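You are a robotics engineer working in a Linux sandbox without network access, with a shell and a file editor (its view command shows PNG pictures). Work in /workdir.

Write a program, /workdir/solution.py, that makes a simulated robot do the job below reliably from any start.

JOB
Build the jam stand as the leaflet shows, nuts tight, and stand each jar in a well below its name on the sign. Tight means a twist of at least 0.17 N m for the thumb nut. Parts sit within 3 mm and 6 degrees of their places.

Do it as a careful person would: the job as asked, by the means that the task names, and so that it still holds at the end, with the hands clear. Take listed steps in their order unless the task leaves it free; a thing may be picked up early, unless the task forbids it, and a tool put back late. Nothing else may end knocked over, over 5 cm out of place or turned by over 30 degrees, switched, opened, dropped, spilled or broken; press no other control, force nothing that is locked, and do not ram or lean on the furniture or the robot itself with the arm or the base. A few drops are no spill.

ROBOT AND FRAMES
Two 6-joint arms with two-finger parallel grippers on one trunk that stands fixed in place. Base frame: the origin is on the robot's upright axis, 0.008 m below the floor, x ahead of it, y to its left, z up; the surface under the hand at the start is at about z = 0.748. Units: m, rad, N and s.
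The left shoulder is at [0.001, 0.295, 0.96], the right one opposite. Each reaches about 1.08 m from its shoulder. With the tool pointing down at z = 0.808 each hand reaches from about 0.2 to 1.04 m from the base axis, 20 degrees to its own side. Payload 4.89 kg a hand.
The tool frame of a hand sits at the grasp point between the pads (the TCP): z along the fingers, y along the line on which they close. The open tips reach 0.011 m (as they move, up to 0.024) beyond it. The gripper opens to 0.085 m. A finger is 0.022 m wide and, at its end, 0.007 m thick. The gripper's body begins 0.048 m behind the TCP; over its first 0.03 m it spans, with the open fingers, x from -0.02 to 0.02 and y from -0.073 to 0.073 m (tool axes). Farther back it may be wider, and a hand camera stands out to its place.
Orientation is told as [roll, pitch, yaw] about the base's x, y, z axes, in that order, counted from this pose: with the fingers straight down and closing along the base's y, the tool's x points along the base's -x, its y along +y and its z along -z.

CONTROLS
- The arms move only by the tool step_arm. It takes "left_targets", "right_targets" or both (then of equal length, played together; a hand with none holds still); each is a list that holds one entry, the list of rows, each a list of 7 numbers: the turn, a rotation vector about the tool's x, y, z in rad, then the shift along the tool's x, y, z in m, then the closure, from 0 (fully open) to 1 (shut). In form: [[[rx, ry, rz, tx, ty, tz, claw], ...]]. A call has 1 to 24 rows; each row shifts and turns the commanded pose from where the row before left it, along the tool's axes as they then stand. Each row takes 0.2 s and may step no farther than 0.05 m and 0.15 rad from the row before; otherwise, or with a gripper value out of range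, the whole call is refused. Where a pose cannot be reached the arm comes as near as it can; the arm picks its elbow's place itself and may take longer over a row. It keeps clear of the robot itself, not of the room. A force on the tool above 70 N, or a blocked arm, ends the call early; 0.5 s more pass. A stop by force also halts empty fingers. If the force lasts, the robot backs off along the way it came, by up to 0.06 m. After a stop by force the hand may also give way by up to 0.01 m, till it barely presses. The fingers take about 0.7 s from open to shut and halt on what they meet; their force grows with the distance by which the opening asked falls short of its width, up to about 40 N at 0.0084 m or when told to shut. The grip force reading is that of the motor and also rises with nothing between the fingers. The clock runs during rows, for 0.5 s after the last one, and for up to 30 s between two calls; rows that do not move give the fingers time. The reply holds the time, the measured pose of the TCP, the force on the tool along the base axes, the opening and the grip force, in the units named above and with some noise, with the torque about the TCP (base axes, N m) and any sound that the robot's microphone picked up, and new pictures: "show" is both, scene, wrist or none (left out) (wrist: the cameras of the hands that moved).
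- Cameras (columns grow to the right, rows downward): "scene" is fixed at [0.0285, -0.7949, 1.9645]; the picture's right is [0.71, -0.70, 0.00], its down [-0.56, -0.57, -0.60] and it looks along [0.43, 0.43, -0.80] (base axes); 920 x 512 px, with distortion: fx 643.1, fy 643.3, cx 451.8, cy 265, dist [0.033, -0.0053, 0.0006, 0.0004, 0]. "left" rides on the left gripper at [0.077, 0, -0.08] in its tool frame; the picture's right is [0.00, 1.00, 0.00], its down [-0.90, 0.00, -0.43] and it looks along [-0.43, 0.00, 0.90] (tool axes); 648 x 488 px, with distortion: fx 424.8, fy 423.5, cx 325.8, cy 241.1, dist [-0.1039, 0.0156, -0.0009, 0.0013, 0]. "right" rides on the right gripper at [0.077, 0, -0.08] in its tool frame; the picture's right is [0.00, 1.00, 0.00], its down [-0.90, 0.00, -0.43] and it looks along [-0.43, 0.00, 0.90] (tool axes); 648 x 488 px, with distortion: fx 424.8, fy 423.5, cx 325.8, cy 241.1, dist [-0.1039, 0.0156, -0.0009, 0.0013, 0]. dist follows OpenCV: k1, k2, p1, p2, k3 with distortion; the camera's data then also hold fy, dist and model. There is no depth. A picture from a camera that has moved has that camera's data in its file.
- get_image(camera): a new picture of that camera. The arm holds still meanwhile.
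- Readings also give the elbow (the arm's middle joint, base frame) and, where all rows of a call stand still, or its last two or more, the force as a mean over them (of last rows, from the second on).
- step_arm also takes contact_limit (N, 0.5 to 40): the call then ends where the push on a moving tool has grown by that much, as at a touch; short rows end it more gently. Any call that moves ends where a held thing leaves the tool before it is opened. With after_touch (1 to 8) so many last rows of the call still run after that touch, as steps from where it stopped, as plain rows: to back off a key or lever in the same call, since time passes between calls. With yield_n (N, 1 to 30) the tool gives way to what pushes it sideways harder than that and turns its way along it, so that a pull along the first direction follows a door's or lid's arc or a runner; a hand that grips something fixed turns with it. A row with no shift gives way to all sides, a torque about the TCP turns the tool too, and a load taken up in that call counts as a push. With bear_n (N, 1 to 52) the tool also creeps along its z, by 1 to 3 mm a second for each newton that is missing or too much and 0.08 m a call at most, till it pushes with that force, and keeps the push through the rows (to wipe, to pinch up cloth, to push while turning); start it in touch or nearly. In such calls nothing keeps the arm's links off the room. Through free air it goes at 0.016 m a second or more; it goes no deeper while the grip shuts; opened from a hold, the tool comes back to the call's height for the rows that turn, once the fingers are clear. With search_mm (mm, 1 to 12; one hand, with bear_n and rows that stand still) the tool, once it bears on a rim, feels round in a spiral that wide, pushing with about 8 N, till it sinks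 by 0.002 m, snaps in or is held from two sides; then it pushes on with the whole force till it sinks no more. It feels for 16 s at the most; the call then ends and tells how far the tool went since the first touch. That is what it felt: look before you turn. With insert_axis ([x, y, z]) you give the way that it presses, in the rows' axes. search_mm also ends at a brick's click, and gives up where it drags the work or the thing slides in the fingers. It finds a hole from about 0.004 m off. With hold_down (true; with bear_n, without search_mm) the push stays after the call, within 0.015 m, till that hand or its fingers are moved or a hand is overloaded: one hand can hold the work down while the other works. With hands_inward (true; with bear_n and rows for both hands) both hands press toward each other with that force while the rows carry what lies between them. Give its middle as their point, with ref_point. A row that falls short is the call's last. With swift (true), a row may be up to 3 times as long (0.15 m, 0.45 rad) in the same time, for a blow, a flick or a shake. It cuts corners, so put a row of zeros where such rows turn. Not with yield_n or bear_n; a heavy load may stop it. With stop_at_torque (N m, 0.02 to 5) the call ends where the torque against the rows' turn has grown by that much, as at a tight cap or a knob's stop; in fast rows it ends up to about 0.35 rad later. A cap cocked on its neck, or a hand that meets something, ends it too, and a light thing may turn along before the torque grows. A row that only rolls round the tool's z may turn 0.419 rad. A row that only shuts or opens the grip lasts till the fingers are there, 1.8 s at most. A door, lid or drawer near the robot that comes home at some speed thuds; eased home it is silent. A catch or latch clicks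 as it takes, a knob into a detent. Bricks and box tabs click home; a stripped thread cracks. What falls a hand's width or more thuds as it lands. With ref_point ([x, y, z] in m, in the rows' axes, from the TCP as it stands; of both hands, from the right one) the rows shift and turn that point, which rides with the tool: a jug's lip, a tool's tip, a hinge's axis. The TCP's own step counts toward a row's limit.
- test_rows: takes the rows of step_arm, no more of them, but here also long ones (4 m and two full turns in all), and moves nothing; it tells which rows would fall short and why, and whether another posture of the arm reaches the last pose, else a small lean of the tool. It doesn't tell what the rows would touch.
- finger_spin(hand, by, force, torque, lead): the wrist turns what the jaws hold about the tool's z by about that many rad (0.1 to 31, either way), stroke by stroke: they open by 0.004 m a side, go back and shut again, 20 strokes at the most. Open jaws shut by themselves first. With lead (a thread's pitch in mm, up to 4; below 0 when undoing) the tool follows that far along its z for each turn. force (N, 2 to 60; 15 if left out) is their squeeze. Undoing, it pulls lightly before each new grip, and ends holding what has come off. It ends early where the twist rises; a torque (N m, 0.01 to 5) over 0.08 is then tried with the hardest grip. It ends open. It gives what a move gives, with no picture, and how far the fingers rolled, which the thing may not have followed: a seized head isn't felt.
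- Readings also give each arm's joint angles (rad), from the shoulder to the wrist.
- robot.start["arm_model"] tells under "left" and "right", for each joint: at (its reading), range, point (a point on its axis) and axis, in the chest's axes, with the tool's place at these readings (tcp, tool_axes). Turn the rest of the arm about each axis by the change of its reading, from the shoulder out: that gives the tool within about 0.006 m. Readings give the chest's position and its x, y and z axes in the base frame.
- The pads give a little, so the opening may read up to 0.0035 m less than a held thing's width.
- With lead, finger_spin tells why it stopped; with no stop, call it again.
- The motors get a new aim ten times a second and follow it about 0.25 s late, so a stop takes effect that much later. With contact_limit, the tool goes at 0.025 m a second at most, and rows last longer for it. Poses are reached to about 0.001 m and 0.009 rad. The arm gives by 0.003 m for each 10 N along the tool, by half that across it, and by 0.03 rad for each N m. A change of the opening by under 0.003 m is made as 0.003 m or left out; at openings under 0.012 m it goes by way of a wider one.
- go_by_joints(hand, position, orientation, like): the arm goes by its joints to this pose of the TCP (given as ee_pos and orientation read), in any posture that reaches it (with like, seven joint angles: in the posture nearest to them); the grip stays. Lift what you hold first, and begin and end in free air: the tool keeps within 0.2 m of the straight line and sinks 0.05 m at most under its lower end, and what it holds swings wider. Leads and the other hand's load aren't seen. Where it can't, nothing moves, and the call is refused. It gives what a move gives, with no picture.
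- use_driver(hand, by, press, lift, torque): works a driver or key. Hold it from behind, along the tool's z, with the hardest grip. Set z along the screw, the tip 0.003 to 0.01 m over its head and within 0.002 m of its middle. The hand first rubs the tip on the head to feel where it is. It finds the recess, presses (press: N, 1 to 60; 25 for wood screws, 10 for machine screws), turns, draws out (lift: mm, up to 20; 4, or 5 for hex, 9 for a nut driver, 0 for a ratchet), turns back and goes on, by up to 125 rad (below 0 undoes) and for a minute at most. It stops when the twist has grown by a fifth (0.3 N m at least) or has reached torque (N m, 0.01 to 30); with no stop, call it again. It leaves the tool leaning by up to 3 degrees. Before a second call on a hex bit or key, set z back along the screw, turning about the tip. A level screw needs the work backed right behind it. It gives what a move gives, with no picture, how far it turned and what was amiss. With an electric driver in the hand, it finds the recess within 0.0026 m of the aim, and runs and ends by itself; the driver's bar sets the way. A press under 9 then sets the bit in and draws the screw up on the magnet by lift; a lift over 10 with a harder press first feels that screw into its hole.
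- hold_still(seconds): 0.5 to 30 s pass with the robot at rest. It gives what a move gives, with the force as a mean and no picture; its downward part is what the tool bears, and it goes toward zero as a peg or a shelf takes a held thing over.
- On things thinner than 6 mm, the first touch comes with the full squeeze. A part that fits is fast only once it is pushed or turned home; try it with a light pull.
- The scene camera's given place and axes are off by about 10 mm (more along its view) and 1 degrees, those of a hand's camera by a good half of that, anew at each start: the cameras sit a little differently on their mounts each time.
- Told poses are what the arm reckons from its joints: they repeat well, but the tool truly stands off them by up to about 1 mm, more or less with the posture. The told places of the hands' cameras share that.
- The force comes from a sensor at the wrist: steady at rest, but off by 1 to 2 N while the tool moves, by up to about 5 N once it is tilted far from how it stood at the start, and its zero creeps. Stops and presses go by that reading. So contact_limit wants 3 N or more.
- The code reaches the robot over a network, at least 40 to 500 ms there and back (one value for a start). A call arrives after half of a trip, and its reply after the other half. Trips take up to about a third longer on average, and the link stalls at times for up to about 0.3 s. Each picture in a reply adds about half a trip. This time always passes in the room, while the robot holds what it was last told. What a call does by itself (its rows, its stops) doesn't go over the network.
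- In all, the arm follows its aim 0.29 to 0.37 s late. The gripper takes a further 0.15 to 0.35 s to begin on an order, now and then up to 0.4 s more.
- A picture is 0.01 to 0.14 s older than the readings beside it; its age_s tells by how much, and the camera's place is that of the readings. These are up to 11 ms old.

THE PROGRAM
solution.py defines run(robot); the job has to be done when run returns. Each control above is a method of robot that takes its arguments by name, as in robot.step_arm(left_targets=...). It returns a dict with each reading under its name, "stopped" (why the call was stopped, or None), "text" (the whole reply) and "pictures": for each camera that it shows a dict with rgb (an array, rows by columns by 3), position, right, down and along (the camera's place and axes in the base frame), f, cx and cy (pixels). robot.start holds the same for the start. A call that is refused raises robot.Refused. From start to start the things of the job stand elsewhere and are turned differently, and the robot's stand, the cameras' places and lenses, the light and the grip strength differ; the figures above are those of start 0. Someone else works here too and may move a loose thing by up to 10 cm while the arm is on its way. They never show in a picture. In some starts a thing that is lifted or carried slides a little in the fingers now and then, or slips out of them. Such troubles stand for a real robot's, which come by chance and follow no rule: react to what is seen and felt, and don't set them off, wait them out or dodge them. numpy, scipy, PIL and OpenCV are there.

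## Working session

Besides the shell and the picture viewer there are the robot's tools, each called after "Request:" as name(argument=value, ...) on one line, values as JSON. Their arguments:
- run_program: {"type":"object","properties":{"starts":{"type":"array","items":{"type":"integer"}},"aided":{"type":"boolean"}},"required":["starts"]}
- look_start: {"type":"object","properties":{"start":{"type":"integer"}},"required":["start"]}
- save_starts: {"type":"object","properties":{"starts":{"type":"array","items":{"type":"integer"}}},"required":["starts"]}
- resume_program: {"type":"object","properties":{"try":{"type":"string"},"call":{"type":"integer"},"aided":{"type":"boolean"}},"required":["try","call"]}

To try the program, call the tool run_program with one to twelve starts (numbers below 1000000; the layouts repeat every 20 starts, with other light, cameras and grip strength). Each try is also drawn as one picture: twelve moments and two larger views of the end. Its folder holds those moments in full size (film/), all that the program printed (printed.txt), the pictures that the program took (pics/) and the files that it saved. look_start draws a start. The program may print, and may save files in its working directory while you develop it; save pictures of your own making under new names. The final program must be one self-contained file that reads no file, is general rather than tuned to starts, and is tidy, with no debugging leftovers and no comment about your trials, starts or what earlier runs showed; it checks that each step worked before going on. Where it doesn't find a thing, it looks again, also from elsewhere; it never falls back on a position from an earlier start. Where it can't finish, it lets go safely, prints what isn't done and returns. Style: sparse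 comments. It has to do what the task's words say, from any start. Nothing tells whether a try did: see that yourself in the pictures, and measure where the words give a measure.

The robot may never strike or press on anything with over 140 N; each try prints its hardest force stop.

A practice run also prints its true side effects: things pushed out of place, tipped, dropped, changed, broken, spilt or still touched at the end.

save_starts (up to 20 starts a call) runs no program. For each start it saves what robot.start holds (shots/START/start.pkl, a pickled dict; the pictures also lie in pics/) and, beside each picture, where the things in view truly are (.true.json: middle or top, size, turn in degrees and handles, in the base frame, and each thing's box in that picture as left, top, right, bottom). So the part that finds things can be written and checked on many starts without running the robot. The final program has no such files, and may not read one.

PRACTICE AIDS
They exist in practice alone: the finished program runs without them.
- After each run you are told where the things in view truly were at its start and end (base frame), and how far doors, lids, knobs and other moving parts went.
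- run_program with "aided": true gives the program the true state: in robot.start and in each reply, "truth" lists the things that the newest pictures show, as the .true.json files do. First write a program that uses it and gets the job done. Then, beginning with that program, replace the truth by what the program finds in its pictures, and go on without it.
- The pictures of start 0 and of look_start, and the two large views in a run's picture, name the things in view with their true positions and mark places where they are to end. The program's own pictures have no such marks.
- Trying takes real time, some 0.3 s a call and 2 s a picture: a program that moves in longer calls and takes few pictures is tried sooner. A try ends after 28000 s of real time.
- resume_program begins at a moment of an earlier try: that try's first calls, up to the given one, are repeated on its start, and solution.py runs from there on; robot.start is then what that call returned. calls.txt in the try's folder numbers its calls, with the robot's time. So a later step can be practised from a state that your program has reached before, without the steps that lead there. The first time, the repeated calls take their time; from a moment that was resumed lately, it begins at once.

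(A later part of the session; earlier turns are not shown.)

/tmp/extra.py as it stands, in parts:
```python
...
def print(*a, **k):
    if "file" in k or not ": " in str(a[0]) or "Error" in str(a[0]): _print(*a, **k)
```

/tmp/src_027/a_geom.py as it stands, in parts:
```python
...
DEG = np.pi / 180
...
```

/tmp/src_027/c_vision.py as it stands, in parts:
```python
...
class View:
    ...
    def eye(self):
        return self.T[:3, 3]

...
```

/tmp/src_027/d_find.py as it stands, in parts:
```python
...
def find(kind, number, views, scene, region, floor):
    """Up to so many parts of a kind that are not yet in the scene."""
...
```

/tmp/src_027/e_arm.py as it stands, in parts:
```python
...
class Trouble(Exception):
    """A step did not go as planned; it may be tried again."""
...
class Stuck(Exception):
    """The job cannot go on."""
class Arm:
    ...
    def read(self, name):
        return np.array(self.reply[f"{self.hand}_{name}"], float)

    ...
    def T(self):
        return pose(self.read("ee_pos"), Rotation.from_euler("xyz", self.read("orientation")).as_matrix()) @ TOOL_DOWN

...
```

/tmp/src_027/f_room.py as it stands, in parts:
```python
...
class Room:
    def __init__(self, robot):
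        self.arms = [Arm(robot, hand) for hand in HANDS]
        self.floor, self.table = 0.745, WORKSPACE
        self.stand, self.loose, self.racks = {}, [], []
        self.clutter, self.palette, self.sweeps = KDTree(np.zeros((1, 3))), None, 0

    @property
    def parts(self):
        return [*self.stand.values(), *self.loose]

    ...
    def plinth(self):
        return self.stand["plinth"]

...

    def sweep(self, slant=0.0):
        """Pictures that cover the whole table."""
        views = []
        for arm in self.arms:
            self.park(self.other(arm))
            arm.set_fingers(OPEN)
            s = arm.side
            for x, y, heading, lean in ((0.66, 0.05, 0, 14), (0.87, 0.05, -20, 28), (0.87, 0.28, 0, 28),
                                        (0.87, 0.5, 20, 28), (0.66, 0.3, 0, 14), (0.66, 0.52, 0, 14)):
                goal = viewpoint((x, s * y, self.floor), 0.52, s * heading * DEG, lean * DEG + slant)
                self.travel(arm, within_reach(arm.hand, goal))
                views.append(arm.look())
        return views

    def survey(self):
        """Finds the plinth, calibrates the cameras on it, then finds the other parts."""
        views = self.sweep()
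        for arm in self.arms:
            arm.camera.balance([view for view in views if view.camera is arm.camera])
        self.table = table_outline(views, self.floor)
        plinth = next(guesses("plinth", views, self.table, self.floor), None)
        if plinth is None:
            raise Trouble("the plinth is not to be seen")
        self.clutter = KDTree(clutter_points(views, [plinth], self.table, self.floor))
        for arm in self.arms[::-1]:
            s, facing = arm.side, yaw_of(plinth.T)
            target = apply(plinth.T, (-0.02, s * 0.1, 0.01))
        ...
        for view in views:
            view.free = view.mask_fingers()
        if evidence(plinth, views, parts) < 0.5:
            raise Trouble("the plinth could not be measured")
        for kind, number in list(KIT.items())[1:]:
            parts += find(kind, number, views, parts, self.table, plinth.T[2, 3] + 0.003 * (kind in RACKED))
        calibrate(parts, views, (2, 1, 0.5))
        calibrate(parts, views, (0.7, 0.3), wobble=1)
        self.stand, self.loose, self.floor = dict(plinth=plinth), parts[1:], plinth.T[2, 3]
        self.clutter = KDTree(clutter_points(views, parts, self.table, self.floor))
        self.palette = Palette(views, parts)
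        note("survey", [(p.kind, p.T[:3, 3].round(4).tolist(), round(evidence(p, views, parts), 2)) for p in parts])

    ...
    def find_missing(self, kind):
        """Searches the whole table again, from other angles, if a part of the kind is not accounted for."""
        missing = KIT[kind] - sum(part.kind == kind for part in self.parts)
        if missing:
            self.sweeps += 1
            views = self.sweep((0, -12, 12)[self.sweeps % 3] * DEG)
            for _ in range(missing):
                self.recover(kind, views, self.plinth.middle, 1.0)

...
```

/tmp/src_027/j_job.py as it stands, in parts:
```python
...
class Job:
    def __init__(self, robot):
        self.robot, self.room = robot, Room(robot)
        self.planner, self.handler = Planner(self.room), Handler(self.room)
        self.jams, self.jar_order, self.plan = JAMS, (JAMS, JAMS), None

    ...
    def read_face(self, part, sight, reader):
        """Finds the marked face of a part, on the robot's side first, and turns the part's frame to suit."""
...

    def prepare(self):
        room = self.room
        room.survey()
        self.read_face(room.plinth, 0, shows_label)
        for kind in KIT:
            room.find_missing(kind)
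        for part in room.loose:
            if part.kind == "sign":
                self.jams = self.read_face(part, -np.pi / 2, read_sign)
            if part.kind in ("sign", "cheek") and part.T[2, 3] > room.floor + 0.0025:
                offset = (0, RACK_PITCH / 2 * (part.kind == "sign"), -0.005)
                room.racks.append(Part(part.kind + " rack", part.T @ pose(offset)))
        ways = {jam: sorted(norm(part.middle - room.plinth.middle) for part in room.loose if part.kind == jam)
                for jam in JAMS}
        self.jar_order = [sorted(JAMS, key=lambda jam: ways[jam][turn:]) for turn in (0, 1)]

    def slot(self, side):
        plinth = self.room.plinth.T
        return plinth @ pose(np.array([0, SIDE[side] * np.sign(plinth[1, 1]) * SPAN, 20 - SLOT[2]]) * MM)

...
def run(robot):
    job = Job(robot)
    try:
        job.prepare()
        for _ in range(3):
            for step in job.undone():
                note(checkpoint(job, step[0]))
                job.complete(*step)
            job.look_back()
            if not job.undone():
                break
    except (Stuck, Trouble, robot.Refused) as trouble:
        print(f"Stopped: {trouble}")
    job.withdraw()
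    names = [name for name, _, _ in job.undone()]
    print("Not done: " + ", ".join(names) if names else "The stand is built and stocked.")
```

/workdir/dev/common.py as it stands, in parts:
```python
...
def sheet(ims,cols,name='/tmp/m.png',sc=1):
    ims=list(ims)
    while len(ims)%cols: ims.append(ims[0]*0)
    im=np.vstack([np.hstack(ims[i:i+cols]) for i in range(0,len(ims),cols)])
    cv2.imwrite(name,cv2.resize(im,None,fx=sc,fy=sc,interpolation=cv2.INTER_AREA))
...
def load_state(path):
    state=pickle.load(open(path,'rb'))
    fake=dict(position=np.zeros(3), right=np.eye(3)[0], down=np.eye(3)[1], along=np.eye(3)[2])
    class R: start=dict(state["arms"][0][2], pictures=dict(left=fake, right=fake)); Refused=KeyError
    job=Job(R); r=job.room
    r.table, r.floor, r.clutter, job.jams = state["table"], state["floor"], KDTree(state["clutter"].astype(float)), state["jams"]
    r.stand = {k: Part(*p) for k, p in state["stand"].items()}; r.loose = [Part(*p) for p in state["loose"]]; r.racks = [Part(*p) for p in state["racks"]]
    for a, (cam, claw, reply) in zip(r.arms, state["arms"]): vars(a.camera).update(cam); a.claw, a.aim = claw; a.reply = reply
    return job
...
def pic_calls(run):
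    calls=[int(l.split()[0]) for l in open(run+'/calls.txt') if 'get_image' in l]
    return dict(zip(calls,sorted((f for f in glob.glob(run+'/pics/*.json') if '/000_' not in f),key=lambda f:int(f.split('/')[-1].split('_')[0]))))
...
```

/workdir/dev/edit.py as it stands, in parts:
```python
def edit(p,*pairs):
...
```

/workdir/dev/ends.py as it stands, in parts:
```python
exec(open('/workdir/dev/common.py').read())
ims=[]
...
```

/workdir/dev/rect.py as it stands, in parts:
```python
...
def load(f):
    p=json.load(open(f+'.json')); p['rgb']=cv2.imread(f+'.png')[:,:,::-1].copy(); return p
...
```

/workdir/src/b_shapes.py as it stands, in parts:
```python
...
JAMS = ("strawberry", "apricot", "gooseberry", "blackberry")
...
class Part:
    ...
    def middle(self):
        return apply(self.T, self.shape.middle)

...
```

View /tmp/m.png

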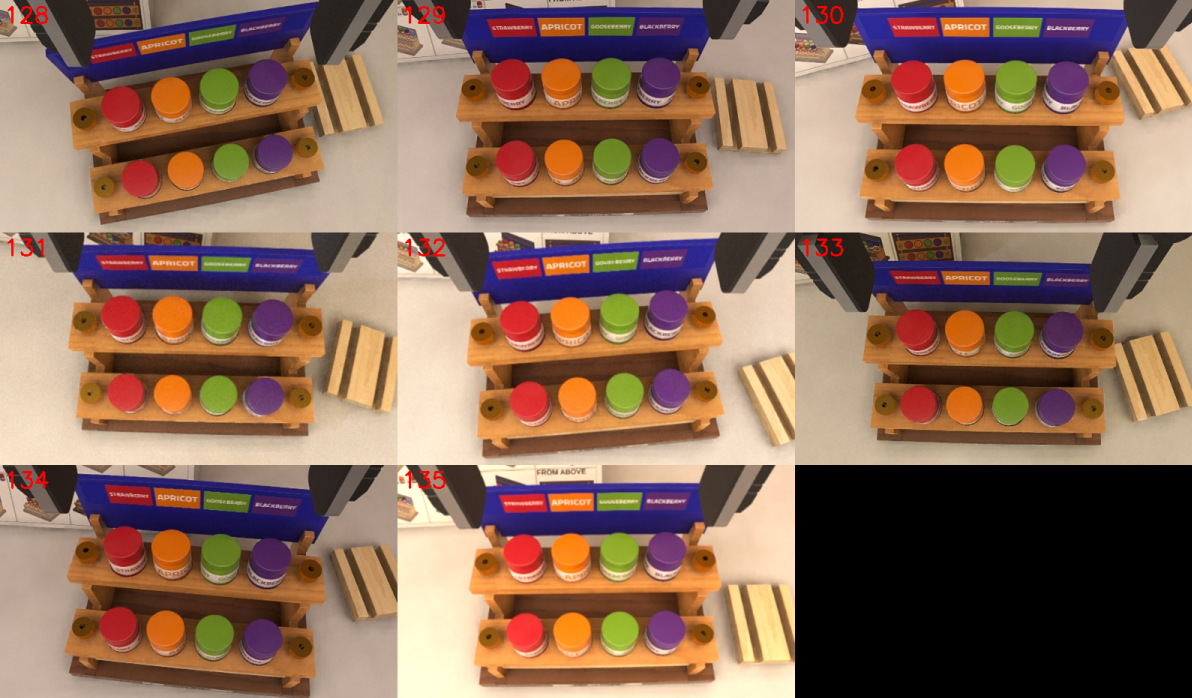

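View /workdir/runs/028_start133/film.png

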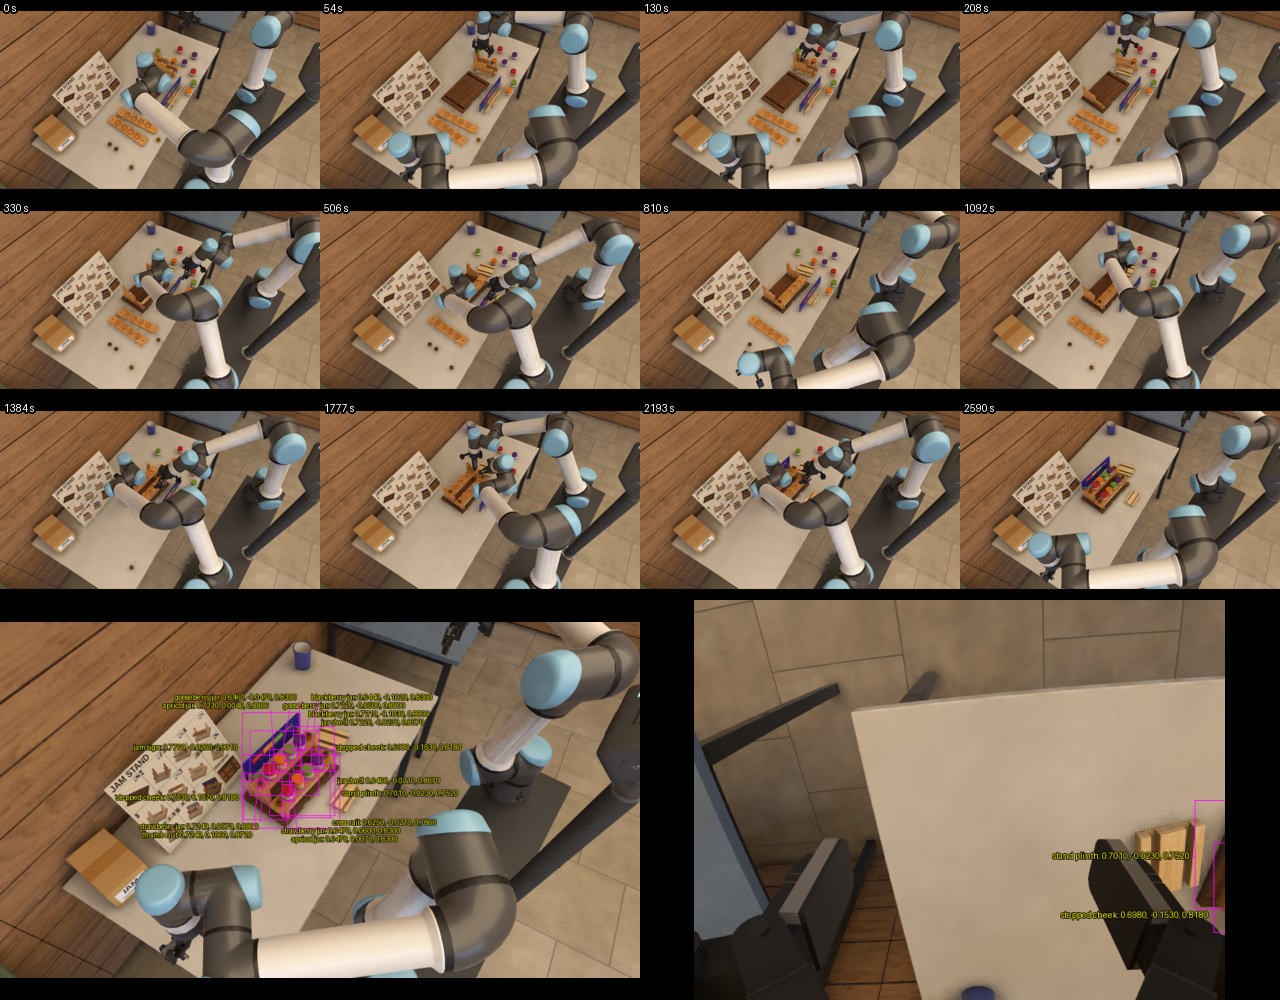

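```bash
cd /workdir && grep -n "def pic_calls" -A8 dev/common.py; cat > dev/miss.py <<'E'
exec(open('/workdir/dev/common.py').read())
for run in sys.argv[1:]:
    pc=pic_calls(run)
    s=''
    for c,f in pc.items():
        j=json.load(open(f)); z=j['position'][2]
        s+=' %d%s%d'%(c,os.path.basename(f).split('_')[1][0],z*100)
    print(run,s[s.find(' 2'):] if 0 else s)
E
python dev/miss.py runs/028_start135 | fold -w 200
```

```text
84:def pic_calls(run):
85-    calls=[int(l.split()[0]) for l in open(run+'/calls.txt') if 'get_image' in l]
86-    return dict(zip(calls,sorted((f for f in glob.glob(run+'/pics/*.json') if '/000_' not in f),key=lambda f:int(f.split('/')[-1].split('_')[0]))))
87-def trace_of(run):
88-    import re
89-    out={}
90-    for l in open(run+'/trace.txt'):
91-        m=re.match(r'(\d+) (\w+) (\w+) ([\d.]+) (\{.*?\}) (\[.*?\]) (\[.*?\]) (\[.*?\]) (\[.*?\]) ([\d.e-]+)(.*)',l)
92-        if m: g=m.groups(); out[int(g[0])]=dict(name=g[1],hand=g[2],t=float(g[3]),kw=eval(g[4]),pos=np.array(eval(g[5])),rpy=np.array(eval(g[6])),f=np.array(eval(g[7])),opening=float(g[9]),text=g[10])Traceback (most recent call last):
  File "/workdir/dev/miss.py", line 7, in <module>
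    s+=' %d%s%d'%(c,os.path.basename(f).split('_')[1][0],z*100)
                    ^^
NameError: name 'os' is not defined. Did you mean: 's'? Or did you forget to import 'os'?
```

```bash
cd /workdir && sed -i '1a import os' dev/miss.py && python dev/miss.py runs/028_start135 | fold -w 200
```

```text
runs/028_start135  4l124 6l120 8l120 10l120 12l125 14l125 18r125 20r120 22r120 24r120 26r125 28r125 30r110 32r112 34r102 36r109 39l108 41l106 43l106 45l108 48r98 50r102 53r96 61l104 63l94 64r93 88r96 
89l94 93r98 100l104 102l94 103r95 128r98 129l94 133l94 141r102 143r102 144l95 178l96 179r102 183l92 191r104 193r104 194l95 222l97 223r104 227r91 236l110 238l100 239r95 254r92 257r92 260r92 263r92 268l
91 276l120 278l111 280l102 282l112 284l99 286l91 288l87 290l96 293l91 303r110 305r106 306l95 323l92 326l92 329l92 332l92 337l91 345r109 347r109 348l99 379l101 380r109 384l91 391r106 393r105 394l100 41
0l97 413l97 416l97 419l97 424l92 437r91 446l106 448l105 449r100 465r97 468r97 471r97 474r97 479r95 487l110 489l110 490r105 521r106 522l110 526r91 534l110 536l104 537r99 553r102 554l104 558l88 567r110 
569r110 570l96 585l100 586r110 590l88 598r110 600r110 601l96 616l100 617r110 621l88 629r110 631r110 632l96 647l100 648r110 652r93 661l100 663l105 664r96 679r99 680l105 685r90 694l105 696l99 697r93 713
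r96 714l99 718r90 727l105 729l99 730r93 745r96 746l99 750r90 758l105 760l99 761r93 776r96 777l99 781r118 783r119
```

```bash
cd /workdir && cat > dev/miss.py <<'E'
exec(open('/workdir/dev/common.py').read())
ims=[]
for run in sys.argv[1:]:
    pc=list(pic_calls(run).items())
    for i,(c,f) in enumerate(pc):
        if 60<c and i<len(pc)-3 and json.load(open(f))['position'][2]>1.17:
            for cc,ff in (pc[i-1],pc[i]):
                im=cv2.imread(ff[:-4]+'png'); j=json.load(open(ff))
                j0=json.load(open(pc[i-1][1]))
                # where the fingers pointed in the first picture
                R=np.array([j0['right'],j0['down'],j0['along']]).T
                d=R@np.array([0,-0.43,0.9028]); p=np.array(j0['position'])+R@np.array([0,0.9028*0.077-0.43*0.08,0.43*0.077+0.9028*0.08])-np.array([0,0,0.08])
                q=np.array([j['right'],j['down'],j['along']])@(p-j['position']); u=(int(j['cx']+j['f']*q[0]/q[2]),int(j['cy']+j['f']*q[1]/q[2]))
                cv2.drawMarker(im,u,(0,0,255),0,30,2); im=im[::-1,::-1].copy()
                cv2.putText(im,run.split('start')[-1]+' %d'%cc,(5,30),0,1,(0,0,255),2); ims.append(im)
            break
sheet(ims,4,sc=0.46)
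E
python dev/miss.py runs/028_start135 runs/028_start134 runs/028_start129 runs/028_start133 runs/027_start126 runs/028_start132
```

```text
(no output)
```

View /tmp/m.png

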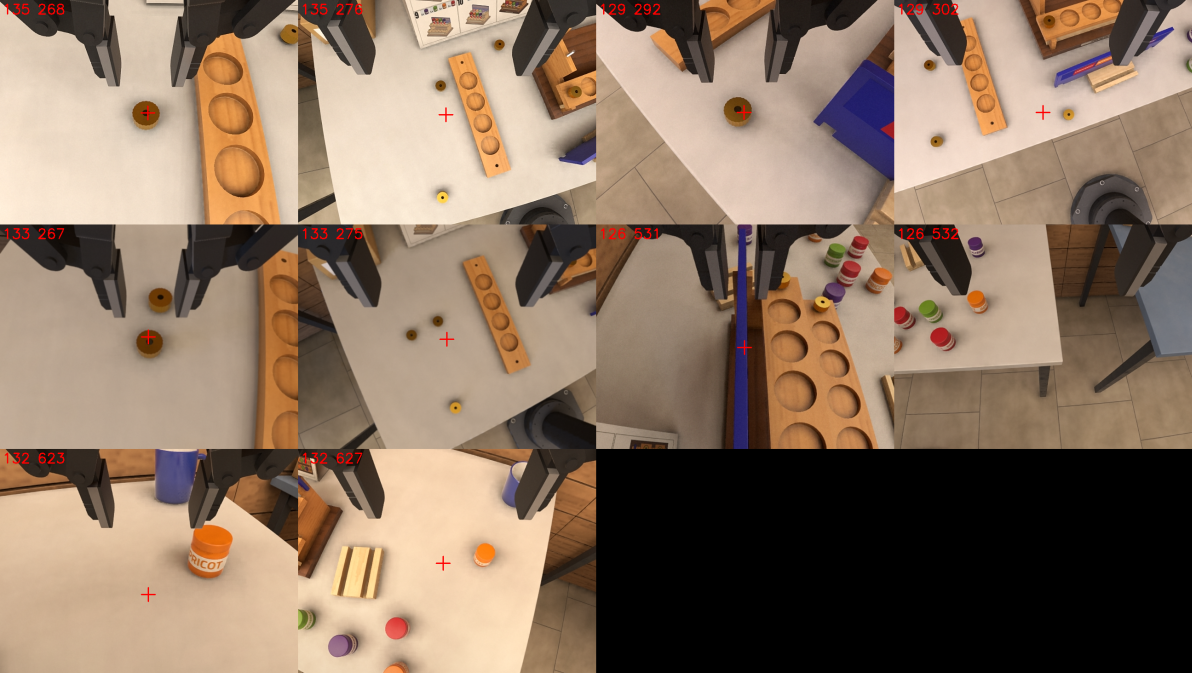

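```bash
cd /workdir && sed -n 400,680p solution.py
```

```text
    apricot=[((20, 37), (0.37, 1.1), (0.88, 1.8))])


class Camera:
    """What is known of a hand camera: its told mount, how it truly sits on it, and its reading of the table."""

    def __init__(self, mount):
        self.mount, self.correction, self.white = mount, np.eye(4), np.full(3, 170.0)

    def balance(self, views):
        pixels = [view.smooth[::6, ::6][view.free[::6, ::6] > 0] for view in views]
        table = np.vstack([p[p[:, 2] >= np.percentile(p[:, 2], 75)] for p in pixels])
        unclipped = table[table.max(1) <= max(248, np.percentile(table.max(1), 10))]
        self.white = np.median(unclipped / unclipped[:, 2:], 0) * np.percentile(table[:, 2], 68)


def told_pose(picture):
    axes = np.array([picture["right"], picture["down"], picture["along"]]).T
    return pose(picture["position"], Rotation.from_matrix(axes).as_matrix())


class View:
    """A hand camera's picture with the pose it was taken from."""

    def __init__(self, picture, camera, opening):
        self.camera, self.opening, self.tints = camera, opening, {}
        self.rgb = np.asarray(picture["rgb"])
        self.size = np.array(self.rgb.shape[1::-1])
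        self.focal = np.array([picture["f"], picture.get("fy", picture["f"])])
        self.centre = np.array([picture["cx"], picture["cy"]])
        self.dist = np.asarray(picture.get("dist", np.zeros(5)), float)
        self.told = told_pose(picture)
        self.T = self.told @ camera.correction
        self.smooth = cv2.GaussianBlur(self.rgb.astype(np.float32), (0, 0), 0.6)
        self.free = self.mask_fingers()

    @property
    def eye(self):
        return self.T[:3, 3]

    def pixels(self, local):
        depth = np.maximum(local[..., 2], 1e-4)
        x, y = np.clip(local[..., 0] / depth, -1.5, 1.5), np.clip(local[..., 1] / depth, -1.5, 1.5)
        k1, k2, p1, p2, k3 = self.dist
        r2 = x * x + y * y
        gain = 1 + r2 * (k1 + r2 * (k2 + r2 * k3))
        bent = np.stack([x * gain + 2 * p1 * x * y + p2 * (r2 + 2 * x * x),
                         y * gain + 2 * p2 * x * y + p1 * (r2 + 2 * y * y)], -1)
        return bent * self.focal + self.centre

    def project(self, points):
        return self.pixels(apply(inverse(self.T), points))

    def hsv(self):
        hsv = cv2.cvtColor(self.smooth / self.camera.white.astype(np.float32), cv2.COLOR_RGB2HSV)
        hsv[..., 0] = (hsv[..., 0] + 180) % 360 - 180
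        return hsv

    def tint(self, colour):
        """How well each pixel matches a colour, from 0 to 255."""
        if colour not in self.tints:
            hsv, ranges = self.hsv(), np.float32([COLOURS[colour], *SHEENS.get(colour, ())]).swapaxes(1, 2)
            inside = [(np.minimum(hsv - low, high - hsv) / np.float32([4, 0.08, 0.14])).min(2) for low, high in ranges]
            self.tints[colour] = (255 * np.clip(0.5 + np.max(inside, 0), 0, 1)).astype(np.uint8)
        return self.tints[colour]

    def mask_fingers(self):
        """1 where the picture shows the room, 0 on the hand's own fingers and on the border."""
        free = np.zeros(self.rgb.shape[:2], np.uint8)
        free[3:-3, 3:-3] = 1
        from_tool = inverse(self.camera.mount @ self.camera.correction)
        half, tip = self.opening / 2, tip_reach(self.opening) - 0.0015
        pieces = (((0, 0), (0.0075, 0), (0, 0.038), (0.0075, 0.038)),
                  ((0.007, 0.005), (0.015, 0.005), (0.004, 0.038), (0.018, 0.038)),
                  ((0, 0.038), (0.019, 0.036), (0.04, 0.044), (0.04, 0.07), (-0.4 * half, 0.07)))
        for side, piece in itertools.product((-1, 1), pieces):
            corners = [(x, side * (half + out), tip - back) for out, back in piece for x in (-0.0115, 0.0115)]
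            outline = cv2.convexHull(self.pixels(apply(from_tool, corners)).round().astype(np.int32))
            cv2.fillConvexPoly(free, outline, 0)
        near = cv2.erode(free, np.ones((61, 61), np.uint8), borderValue=1) == 0
        near[:self.size[1] // 2] = False
        grey = (self.smooth.max(2) < 60) & (np.ptp(self.smooth, axis=2) < 12)
        free[near & (cv2.morphologyEx(grey.astype(np.uint8), cv2.MORPH_OPEN, np.ones((7, 7))) > 0)] = 0
        return cv2.erode(free, np.ones((7, 7), np.uint8))

    def mask_spheres(self, centres, radii):
        local = apply(inverse(self.T), centres)
        for at, point, radius in zip(self.pixels(local), local, radii):
            if point[2] > 0.7 * norm(point[:2]):
                cv2.circle(self.free, at.round().astype(int), int(self.focal[0] * (radius + 0.003) / point[2]), 0, -1)


def sample(image, pixels, method=cv2.INTER_LINEAR):
    """The image's values at an array of pixel places; zero outside it."""
    flat = pixels.astype(np.float32).reshape(len(pixels), -1, 2)
    return cv2.remap(image, flat, None, method).reshape(pixels.shape[:-1] + image.shape[2:])


class Edges:
    """The points of a part's edges that one view shows, and the picture's contrast across each.
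    By colour, only the outline counts, and only the step from the part's own colour to another."""

    STEP = 0.5

    def __init__(self, part, view, scene, reach, by_colour):
        self.part, self.view = part, view
        shape = part.shape
        eye = apply(inverse(part.T), view.eye)
        rims = shape.rims
        toward = eye - rims[:, :3]
        scale = view.focal[0] / (toward ** 2).sum(1)
        wide1 = (toward * rims[:, 6:9]).sum(1) * rims[:, 12] * scale
        wide2 = (toward * rims[:, 9:12]).sum(1) * rims[:, 13] * scale
        outline = ((wide1 > 0) != (wide2 > 0)) & (rims[:, 14] == 0)
        keep = outline & (rims[:, 13] < 1) if by_colour else outline | (np.minimum(wide1, wide2) > 4)
        points, along, outline = rims[keep, :3], rims[keep, 3:6], outline[keep]
        outward = rims[keep, 6:9] + rims[keep, 9:12]
        self.index = np.flatnonzero(keep)
        for side in (-1, 1):
            out = side * unit(np.cross(UP, eye - shape.flanks[:, :3]))
            points = np.vstack([points, shape.flanks[:, :3] + shape.flanks[:, 3:] * out])
            along, outward = np.vstack([along, 0 * out + UP]), np.vstack([outward, out])
            outline = np.r_[outline, np.ones(len(out), bool)]
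            self.index = np.r_[self.index, -1 - np.arange(len(out))]
        world = apply(part.T, points)
        at = view.project(world)
        keep = ((at > 4) & (at < view.size - 5)).all(1)
        if keep.any():
            keep &= sample(view.free, at, cv2.INTER_NEAREST) > 0
            keep &= ~shape.hides(eye, points, -0.0008 if shape.round else -0.0002)
            keep &= ~hidden(world + 0.004 * unit(view.eye - world), part, view, scene)
        self.count = int(keep.sum())
        if not self.count:
            return
        self.index = self.index[keep]
        self.points, self.outline, self.at, world = points[keep], outline[keep], at[keep], world[keep]
        turn = part.T[:3, :3].T * 1e-4
        tangent = unit(view.project(world + along[keep] @ turn) - self.at)
        self.normal = tangent[:, ::-1] * (1, -1)
        lean = view.project(world + outward[keep] @ turn) - self.at
        self.normal *= np.where((lean * self.normal).sum(1) < 0, -1, 1)[:, None]
        self.slope = np.stack([((view.project(world + 1e-4 * axis) - self.at) * self.normal).sum(1) / 1e-4
                               for axis in np.eye(3)], 1)
        half = int(np.ceil(min(60, 3 + reach * np.median(norm(self.slope))) / self.STEP)) + 2
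        offsets = np.arange(-half, half + 1) * self.STEP
        line = self.at[:, None] + offsets[:, None] * self.normal[:, None]
        image = view.tint(shape.colour) if by_colour else view.smooth
        profile = np.mean([sample(image, line + t * tangent[:, None]) for t in (-1.5, 0, 1.5)], 0)
        if by_colour:
            rise = np.maximum(-ndimage.gaussian_filter1d(profile, 4, axis=1, order=1)[:, 2:-2] / 12, 0.001)
        else:
            rise = norm(profile[:, 4:] - profile[:, :-4]) / np.sqrt(profile.mean((1, 2)) + 20)[:, None]
        free = sample(view.free, line, cv2.INTER_NEAREST)
        self.contrast = rise * free[:, 4:] * free[:, :-4]
        self.offsets, self.line = offsets[2:-2], line[:, 2:-2]

    def shift(self):
        """How far each point has moved across its edge, in pixels, since the contrast was read."""
        return ((self.view.project(apply(self.part.T, self.points)) - self.at) * self.normal).sum(1)

    def match(self, spread):
        """For each point the way to the picture's edge, in pixels, and how clear that edge is (0 to 1)."""
        c, shift = self.contrast, self.shift()
        peak = (c[:, 1:-1] >= c[:, :-2]) & (c[:, 1:-1] > c[:, 2:]) & (c[:, :-2] > 0) & (c[:, 2:] > 0)
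        clear = c[:, 1:-1] ** 2 / (c[:, 1:-1] ** 2 + 1.0) * peak
        near = np.exp(-0.5 * ((self.offsets[1:-1] - shift[:, None]) / spread) ** 2)
        i, k = np.arange(self.count), (clear * near).argmax(1)
        before, top, after = c[i, k], c[i, k + 1], c[i, k + 2]
        fine = 0.5 * (after - before) / np.maximum(2 * top - before - after, 1e-6)
        return self.offsets[k + 1] + np.clip(fine, -0.5, 0.5) * self.STEP - shift, clear[i, k]


def hidden(points, part, view, scene):
    """Which of a part's points the other parts hide from a view."""
    result = np.zeros(len(points), bool)
    for other in scene:
        if other is not part and may_hide(other, part, view.eye):
            back = inverse(other.T)
            result |= other.shape.hides(apply(back, view.eye), apply(back, points), 0.0007)
    return result


def may_hide(other, part, eye):
    a, b = other.middle - eye, part.middle - eye
    if norm(a) - other.shape.radius > norm(b) + part.shape.radius:
        return False
    cones = sum(np.arcsin(min(1, p.shape.radius / norm(d))) for p, d in ((other, a), (part, b)))
    return np.arccos(np.clip(unit(a) @ unit(b), -1, 1)) < cones


class Freedom:
    """Parts or views that a fit may move as one, with the expected size of the move (mm, degrees).
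    Without a frame, each member moves in its own."""

    def __init__(self, members, shift, turn, frame=None):
        self.members, self.frame = list(members), frame
        self.sigma = np.r_[np.broadcast_to(shift, 3) * MM, np.broadcast_to(turn, 3) * DEG]
        self.spent = np.zeros(6)

    def effect(self, edges):
        """Pixels by which the edge points move for one sigma of each of the six moves."""
        sign = (edges.part in self.members) - (edges.view in self.members)
        if not sign:
            return None
        F = self.frame if self.frame is not None else edges.part.T if sign > 0 else edges.view.T
        lever = apply(edges.part.T, edges.points) - F[:3, 3]
        return sign * np.c_[edges.slope @ F[:3, :3], np.cross(lever, edges.slope) @ F[:3, :3]] * self.sigma

    def move(self, sigmas):
        self.spent += sigmas
        D = pose(*(sigmas * self.sigma).reshape(2, 3))
        for member in self.members:
            member.T = member.T @ D if self.frame is None else self.frame @ D @ inverse(self.frame) @ member.T


def read_edges(parts, views, scene, reach, by_colour=False):
    found = (Edges(part, view, scene, reach, by_colour) for part in parts for view in views)
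    return [edges for edges in found if edges.count >= 4]


def fit(parts, views, freedoms, scene, rounds=(1.5, 0.5), by_colour=False):
    """Moves the freedoms till the parts' edges lie on those in the views. Rounds give the errors expected, in mm."""
    size = 6 * len(freedoms)
    for error in rounds:
        groups = read_edges(parts, views, scene, 2.5 * error * MM, by_colour)
        for share in (1, 0.6, 0.3):
            H, g = np.eye(size), -np.concatenate([f.spent for f in freedoms])
            for edges in groups:
                spread = 1.0 + share * error * MM * np.median(norm(edges.slope))
                miss, clear = edges.match(spread)
                weight = clear / (1 + (miss / (0.5 * spread)) ** 2) ** 2 / spread
                effects = [(i, f.effect(edges)) for i, f in enumerate(freedoms)]
                effects = [(i, J) for i, J in effects if J is not None]
                if effects:
                    J = np.hstack([J for _, J in effects])
                    index = np.concatenate([np.arange(6 * i, 6 * i + 6) for i, _ in effects])
                    H[np.ix_(index, index)] += J.T @ (J * weight[:, None])
                    g[index] += J.T @ (weight * miss)
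            for freedom, step in zip(freedoms, np.linalg.solve(H, g).reshape(-1, 6)):
                freedom.move(step)


def search(parts, views, freedom, scene, reach):
    """A wide search for the move of one freedom that lays most edge points on edges; reach in mm."""
    groups = read_edges(parts, views, scene, reach * MM)
    if not groups:
        return
    rng = np.random.default_rng(0)
    effects = [freedom.effect(edges) / Edges.STEP for edges in groups]
    J = np.vstack(effects) * Edges.STEP
    moves = np.vstack([np.zeros(6), rng.normal(size=(1500, 6))])
    for blur in (3.0, 2.0, 1.5, 1.0, 0.7):
        score = -0.002 * len(J) * (moves ** 2).sum(1)
        for edges, effect in zip(groups, effects):
            table = ndimage.gaussian_filter1d(likelihood(edges), blur / Edges.STEP, axis=1, mode="constant")
            table = np.pad(table * np.hypot(1, blur / 1.5), ((0, 0), (1, 1)))
            index = np.clip((moves @ effect.T + table.shape[1] / 2).astype(int), 0, table.shape[1] - 1)
            score += table[np.arange(edges.count), index].sum(1)
        best = moves[np.argsort(-score)[:30]]
        scatter = np.linalg.cholesky(np.linalg.inv(J.T @ J / len(J) / (0.8 * blur) ** 2 + 3 * np.eye(6)))
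        moves = np.vstack([best, np.repeat(best, 25, 0) + rng.normal(size=(750, 6)) @ scatter.T])
    freedom.move(best[0])


def likelihood(edges):
    return edges.contrast ** 2 / (edges.contrast ** 2 + 2.0)


def edge_hits(parts, views, scene):
    """For each edge point in sight, whether it lies on an edge in its view, and whether it is on the outline."""
    results = [np.zeros((2, 0), bool)]
    for edges in read_edges(parts, views, scene, 0):
        miss, clear = edges.match(1.5)
        results.append([(np.abs(miss) < 1.5) & (clear > 0.25), edges.outline])
    return np.hstack(results)


def agreement(parts, views, scene):
    """The share of the parts' outline that lies on edges in the views."""
    hits, outline = edge_hits(parts, views, scene)
    return hits[outline].sum() / max(outline.sum(), 16)
```

```bash
cd /workdir && cat src/dd_fallen.py; cat dev/hooks.py | head -80
```

```text
# ---------------------------------------------------------------- finding a part that may lie any way up

VOXEL = 0.004


def outlines(part, to_pixels):
    """The convex pieces of a part, each as a polygon in some picture and as its corners."""
    for corners in part.shape.hulls:
        yield cv2.convexHull(to_pixels(apply(part.T, corners)).round().astype(np.int32)), corners


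def render(view, scene):
    """For each pixel the distance to the known part that it shows, and that part's place in the scene, or -1."""
    depth, owner = np.full(view.free.shape, 9, np.float32), np.full(view.free.shape, -1)
    for index, part in enumerate(scene):
        camera = inverse(part.T) @ view.T
        for polygon, corners in outlines(part, view.project):
            rows, columns = np.nonzero(cv2.fillConvexPoly(0 * view.free, polygon, 1))
            rays = np.c_[(np.c_[columns, rows] - view.centre) / view.focal, np.ones(len(rows))]
            ends = np.array([[corners.min(0)], [corners.max(0)]]) - camera[:3, 3]
            enter = (ends / (unit(rays) @ camera[:3, :3].T + 1e-12)).min(0).max(1, initial=0)
            nearer = enter < depth[rows, columns]
            depth[rows[nearer], columns[nearer]], owner[rows[nearer], columns[nearer]] = enter[nearer], index
    return depth, owner


class Palette:
    """How the parts' colours, and those of everything else, look in the room's light."""

    BINS = (64, 64, 16)

    def __init__(self, views, parts):
        pixels = {}
        for view in views:
            owner, bins = render(view, parts)[1], self.bins(view)
            for index, colour in enumerate(["other"] + [part.shape.colour for part in parts], -1):
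                mask = cv2.erode(view.free & (owner == index), np.ones((5, 5)))
                pixels[colour] = pixels.get(colour, 0) + np.bincount(bins[mask > 0], minlength=np.prod(self.BINS))
        self.density = {colour: ndimage.gaussian_filter(counts.reshape(self.BINS) / (counts.sum() + 1), 0.8).ravel()
                        for colour, counts in pixels.items()}

    def bins(self, view):
        red, green, blue = cv2.split(np.log((view.smooth + 8) / (view.camera.white + 8)))
        cells = (24 + 24 * (red - green), 28 + 20 * (green - blue), 12 + 5 * np.maximum(red, blue))
        return np.ravel_multi_index(np.array(cells, int), self.BINS, mode="clip")

    def chance(self, view, colour):
        """For each pixel, how likely it is to show the colour."""
        bins, tint = self.bins(view), view.tint(colour) / 255
        if colour not in self.density:
            return tint
        total = sum(self.density.values(), 3 * self.density["other"])
        return (self.density[colour][bins] + 1e-4 * tint) / (total[bins] + 1e-4)


class Volume:
    """The space over the table near a point; positive where the views show an unknown thing of a part's colour."""

    def __init__(self, kind, views, room, near, reach):
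        area = np.clip(near[:2] + reach * np.array([[-1], [1]]), room.table.min(0) - 0.1, room.table.max(0) + 0.1)
        self.kind, self.shape, self.origin = kind, SHAPES[kind], np.r_[area[0], room.floor]
        ground = grid(area, room.floor, VOXEL)
        layers = [ground + z * UP for z in np.arange(0, 0.22, VOXEL)]
        self.prior = np.exp(-2 * (norm((ground - near)[..., :2]) / reach) ** 2) * (depth_in(room.table, ground) > 0)
        self.prior *= room.clutter.query(ground + 0.06 * UP)[0] > 0.015
        alike = np.array([part.shape.colour == self.shape.colour for part in room.scene] + [False], np.uint8)
        votes = np.full(self.prior.shape + (len(layers),), -1.0)
        for view in views:
            depth, owner = render(view, room.scene)
            vote = np.interp(room.palette.chance(view, self.shape.colour), (0.05, 0.5), (-2, 1))
            vote = np.minimum(vote, 1 - 0.75 * cv2.dilate(alike[owner], np.ones((7, 7)))) * view.free
            for level, places in enumerate(layers):
                at = view.project(places)
                seen = norm(places - view.eye) < sample(depth, at, cv2.INTER_NEAREST)
                votes[..., level] += seen * sample(vote, at)
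        taken = np.stack([gaps_to(room.parts, places, 0, far=0.001) < -0.002 for places in layers], -1)
        self.values = np.where(taken, -0.5, np.clip(votes / 5, -0.5, 0.6))
        self.values[depth_in(room.table, ground) < -0.005] = -0.2

    def at(self, points):
        cells = np.moveaxis((points - self.origin) / VOXEL, -1, 0)
        return ndimage.map_coordinates(self.values, cells, order=1, cval=-0.4)

    def peaks(self):
        """The places where the part is likeliest to be, best first."""
        size = self.shape.radius / VOXEL
        values = ndimage.gaussian_filter(self.values, (1.2, 1.2, 0.8))
        tops, best = values.argmax(-1), values.max(-1)
        mass = ndimage.gaussian_filter(np.maximum(best, 0) ** 3, 0.4 * size) * np.maximum(best - 0.02, 0) * self.prior
        while mass.max() > 0:
            index = np.unravel_index(mass.argmax(), mass.shape)
            yield self.origin + VOXEL * np.r_[index, tops[index]]
            cv2.circle(mass, (int(index[1]), int(index[0])), int(max(size, 10)), 0, -1)

    def guesses(self, peak):
        """Poses, any way up and all different, that lay the part on the volume round a peak; best first."""
        shape, rng, n = self.shape, np.random.default_rng(0), 20000
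        body = shape.coloured[:80] - shape.middle

        def rate(turns, middles):
            R = turns.as_matrix()
            level = abs(R[:, 2]).max(1) ** 30
            return self.at(body @ R.swapaxes(1, 2) + middles[:, None]).mean(1) + 0.02 * level

        askew = Rotation.from_rotvec(rng.normal(0, 0.4, (n, 3)) * rng.integers(2, size=(n, 1)))
        turns = Rotation.from_rotvec(rng.uniform(-np.pi, np.pi, (n, 1)) * UP) * askew
        turns *= Rotation.create_group("O")[rng.integers(24, size=n)]
        middles = peak + rng.normal(0, 0.008, (n, 3)) - turns.apply(rng.choice(body, n))
        scores = rate(turns, middles)
        kept = np.argsort(-scores)[:500]
        turns, middles, scores = turns[kept], middles[kept], scores[kept]
        for step in np.geomspace(0.008, 0.001, 70):
            moves = rng.normal(0, step, (500, 6)) * rng.integers(2, size=(500, 6))
            new_turns, new_middles = turns * Rotation.from_rotvec(moves[:, 3:] / levers(shape)), middles + moves[:, :3]
            new_scores = rate(new_turns, new_middles)
            better = new_scores > scores
            turns = Rotation.from_quat(np.where(better[:, None], new_turns.as_quat(), turns.as_quat()))
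            middles[better], scores[better] = new_middles[better], new_scores[better]
        R = turns.as_matrix()
        while scores.max() > -1:
            i = scores.argmax()
            yield Part(self.kind, pose(middles[i], R[i]) @ pose(-shape.middle), strayed=True)
            along, _, up = (R * R[i]).sum(1).T
            along = 1 if shape.round else along if self.kind == "cheek" else abs(along)
            scores[(up > 0.93) & (along > 0.98) & (norm(middles - middles[i]) < 0.012)] = -1


def levers(shape):
    """How far the shape reaches from each of its axes."""
    return norm((shape.high - shape.middle) * (1 - np.eye(3)))


def tumbling(part, shift):
    """The freedom of a part whose every point may be off by so many mm."""
    return Freedom([part], shift, shift * MM / levers(part.shape) / DEG, part.T @ pose(part.shape.middle))


def level_out(part, views, room):
    """Makes a part that is all but level exactly so, and one that is all but on the table rest on it."""
    up = part.T[2, :3]
    axis = up * (abs(up) == abs(up).max())
    if part.shape.round and not axis[2]:
        axis = up * (1, 1, 0)
    turn = swing(unit(axis), up)
    if norm(turn * levers(part.shape)) < 0.002:
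        part.T = part.T @ pose(part.shape.middle, turn) @ pose(-part.shape.middle)
        height = part.bottom - room.floor
        rise = 0.3 if height < 0.003 else 2
        part.T = shifted(part.T, -height * UP * (height < 0.003))
        search([part], views, resting([part], 1.5, rise / 2, 0.3), room.scene, 5)
        fit([part], views, [resting([part], 2, rise, 1)], room.scene)


def support(part, views, room):
    """Lays a part that may be any way up on the views, and weighs the edges that speak for and against it."""
    for shift in (4, 2):
        search([part], views, tumbling(part, shift), room.scene, 3 * shift)
        fit([part], views, [tumbling(part, 4)], room.scene)
    points = apply(part.T, part.shape.rims[:, :3])
    height = points[:, 2].min() - room.floor
    gap = min(gaps_to(room.scene, points, 0).min(), height)
    if gap > 0.012 or height < -0.006 or any(overlap(part, other) > 0.25 for other in room.parts):
        return 0
    hits, _ = edge_hits([part], views, room.scene)
    return (hits - 0.5).sum() * min(1, colour_share(part, views, room.scene)[0] / 0.6)


def lookalikes(part):
    """The part turned over and slid along, as its pictures may easily be misread."""
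    middle, turns = part.shape.middle, [rolled(i * np.pi / 2) for i in range(4)] + [pitched(np.pi)]
    return [Part(part.kind, part.T @ pose(middle + (shift, 0, 0)) @ turn @ pose(-middle), strayed=True)
            for turn in turns for shift in part.shape.radius * np.array([-0.06, 0, 0.06])]


def find_fallen(kind, views, room, near):
    """The part of a kind, not yet in the room's scene, that lies near a point; or None."""
    volume, scene = Volume(kind, views, room, near, 2 * SHAPES[kind].radius + 0.03), room.scene
    weigh = partial(support, views=views, room=room)
    best = max(itertools.islice(volume.guesses(next(volume.peaks(), near)), 30), key=weigh)
    best = max((part for part in lookalikes(best) if not upside_down(part, views, scene)), key=weigh, default=best)
    weight = weigh(best)
    level_out(best, views, room)
    if weight <= 0 or evidence(best, views, scene) < 0.55:
        return None
    if kind == "sign":
        if sum(view.eye - best.middle for view in views) @ best.T[:3, 1] < 0:
            best.T = best.T @ HALF_TURN
        if not read_sign(best, views, scene):
            best.T = best.T @ HALF_TURN
    return best


# ================= development hooks
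import pickle, base64, zlib, traceback, time as _time, re as _re
np.set_printoptions(suppress=True, linewidth=250, precision=2)
_log = []
_calls = [0]
def note(*a):
    if a == (None,): return
    with open("log.txt", "a") as f: print(*[round(float(x), 4) if isinstance(x, (float, np.floating)) else x for x in a], file=f)
def keep(name, data):
    pickle.dump(data, open(name + ".pkl", "wb"))
def pack(views):
    return [dict(vars(v), smooth=None, tints={}, camera=vars(v.camera)) for v in views]
def sounds(reply):
    return " | ".join(l for l in reply["text"].splitlines() if not _re.match(r"(time|left_|right_|chest|left joints|right joints)", l))
def show(name, views, parts, scene):
    ims = []
    for view in views:
        im = cv2.resize(view.rgb[:, :, ::-1], None, fx=1, fy=1); sc = 1
        cs, _ = cv2.findContours(cv2.resize(view.free, None, fx=sc, fy=sc), cv2.RETR_LIST, cv2.CHAIN_APPROX_NONE); cv2.drawContours(im, cs, -1, (255, 255, 0), 1)
        for e in read_edges(parts, [view], scene, 0):
            miss, clear = e.match(1.5)
            for p, m, c in zip(e.at, miss, clear):
                cv2.circle(im, tuple(((p + 0.5) * sc * 16 - 8).round().astype(int).tolist()), 13, (0, 255, 0) if abs(m) < 1 and c > 0.25 else (255, 0, 255), -1, cv2.LINE_AA, 4)
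        ims.append(im[::-1, ::-1])
    cv2.imwrite("v%04d_%s.jpg" % (_calls[0], name), np.hstack(ims))
def dump(name, part, views, room, found=None):
    keep("%s_%d" % (name, _calls[0]), (part.kind, part.T, pack(views), [(p.kind, p.T) for p in room.scene if p is not part], room.floor, room.table, room.clutter.data.astype("f2")))
    if found: note("  found", _calls[0], found.kind, found.middle.round(3).tolist(), found.T[2, :3], "%.2f" % evidence(found, views, room.scene))
class _Stop(BaseException): pass
def checkpoint(job, name):
    r = job.room
    if name in r.stand: return
    ser = lambda p: (p.kind, p.T, p.strayed)
    state = dict(calls=_calls[0], table=r.table, floor=r.floor, clutter=r.clutter.data.astype("f2"), stand={k: ser(p) for k, p in r.stand.items()}, loose=[ser(p) for p in r.loose],
                 racks=[ser(p) for p in r.racks], jams=job.jams, jar_order=job.jar_order, palette={k: (v * 1e3).astype("f2") for k, v in r.palette.density.items()}, arms=[(vars(a.camera), (a.claw, a.aim), {k: v for k, v in a.reply.items() if k not in ("pictures", "arm_model", "truth")}) for a in r.arms])
    keep("state_" + name.replace(" ", "_"), state)
    if name == STOP_AT: raise _Stop()
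    return "-- %s call %d cpu %.0f" % (name, _calls[0], _time.process_time())
class _Robot:
    def __init__(self, robot): self._r = robot; self.start = robot.start; self.Refused = robot.Refused
    def __getattr__(self, name):
        f = getattr(self._r, name)
        def call(**kw):
            _calls[0] += 1
            r = f(**kw)
            if name != "get_image":
                h = kw.get("hand") or ("left" if "left_targets" in kw else "right")
                with open("trace.txt", "a") as t:
                    print(_calls[0], name, h, r.get("time"), {k: (len(v[0]) if "targets" in k else v) for k, v in kw.items()}, *[r.get(h + "_" + k) for k in ("ee_pos", "orientation", "contact_force", "moment", "opening")], sounds(r), file=t)
            return r
        return call
_run = run
def run(robot):
    robot = _Robot(robot)
    if STATE:
        state = pickle.loads(zlib.decompress(base64.b64decode(STATE)))
        _calls[0] = state["calls"]
        fake = dict(position=np.zeros(3), right=np.eye(3)[0], down=np.eye(3)[1], along=np.eye(3)[2])
        robot.start = dict(state["arms"][0][2], pictures=dict(left=fake, right=fake))
        def prepare(job):
            r = job.room
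            r.table, r.floor, r.clutter, job.jams = state["table"], state["floor"], KDTree(state["clutter"].astype(float)), state["jams"]
            r.palette = Palette([], []); r.palette.density = {k: v.astype(float) / 1e3 for k, v in state["palette"].items()}; job.jar_order = state["jar_order"]
            r.stand = {k: Part(*p) for k, p in state["stand"].items()}; r.loose = [Part(*p) for p in state["loose"]]; r.racks = [Part(*p) for p in state["racks"]]
            for a, (cam, claw, reply) in zip(r.arms, state["arms"]): vars(a.camera).update(cam); a.claw, a.aim = claw; a.reply = reply
        Job.prepare = prepare
    try:
        _run(robot)
    except _Stop: pass
    except Exception:
        note(traceback.format_exc()); print(traceback.format_exc()[-300:])
```

```bash
cd /workdir && python - <<'E'
from dev.edit import edit
edit('src/f_room.py',
("""        self.clutter, self.palette, self.sweeps = KDTree(np.zeros((1, 3))), None, 0
""","""        self.clutter, self.palette = KDTree(np.zeros((1, 3))), None
        self.slants = itertools.cycle((0, -12, 12))
"""),
("""    def sweep(self, slant=0.0):
        \"\"\"Pictures that cover the whole table.\"\"\"
        views = []
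""","""    def sweep(self):
        \"\"\"Pictures that cover the whole table, from other angles than the last ones.\"\"\"
        views, slant = [], next(self.slants)
"""),
("lean * DEG + slant)","(lean + slant) * DEG)"),
("""        views = self.sweep()
        for arm in self.arms:
            arm.camera.balance""","""        for arm in self.arms:
            arm.camera.correction = np.eye(4)
        views = self.sweep()
        for arm in self.arms:
            arm.camera.balance"""),
("self.stand, self.loose, self.floor = dict(plinth=plinth), parts[1:], plinth.T[2, 3]","self.stand, self.loose, self.racks, self.floor = dict(plinth=plinth), parts[1:], [], plinth.T[2, 3]"),
("""again, from other angles, if a part""","""again if a part"""),
("""            self.sweeps += 1
            views = self.sweep((0, -12, 12)[self.sweeps % 3] * DEG)
""","""            views = self.sweep()
"""))
edit('src/j_job.py',
("""    def prepare(self):
        room = self.room
""","""    def take_stock(self):
        room = self.room
"""),
("""        for part in room.loose:
            if part.kind == "sign":
                self.jams = self.read_face(part, -np.pi / 2, read_sign)
""","""        sign = next((part for part in room.loose if part.kind == "sign"), None)
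        if sign is None:
            raise Trouble("the sign is not to be seen")
        self.jams = self.read_face(sign, -np.pi / 2, read_sign)
        for part in room.loose:
"""),
("""    def slot(self, side):
""","""    def prepare(self):
        \"\"\"Takes stock of the table, and does so anew if something could not be made out.\"\"\"
        for _ in range(3):
            try:
                self.take_stock()
                return
            except (Trouble, self.robot.Refused) as trouble:
                print(trouble)
        raise Stuck("the parts could not be made out")

    def slot(self, side):
"""),
("self.jams, self.jar_order, self.plan = JAMS, (JAMS, JAMS), None","self.jams, self.jar_order, self.plan = None, (JAMS, JAMS), None"),
("""    except (Stuck, Trouble, robot.Refused) as trouble:
        print(f"Stopped: {trouble}")""","""    except Exception as trouble:  # whatever ends the work, the hands still let go and draw back
        print(f"Stopped: {trouble}")"""))
E
cat > /tmp/x_retry.py <<'E'

_n=[0]; _ts=Job.take_stock
def _take(self):
    _ts(self); _n[0]+=1
    print("stock", _n[0], len(self.room.parts), self.room.plinth.middle.round(4).tolist(), self.jams, len(self.room.racks))
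    if _n[0]<3: raise Trouble("forced")
Job.take_stock=_take
E
python build.py stop=lower_shelf extra=/tmp/x_retry.py
```

```text
2277 lines
```

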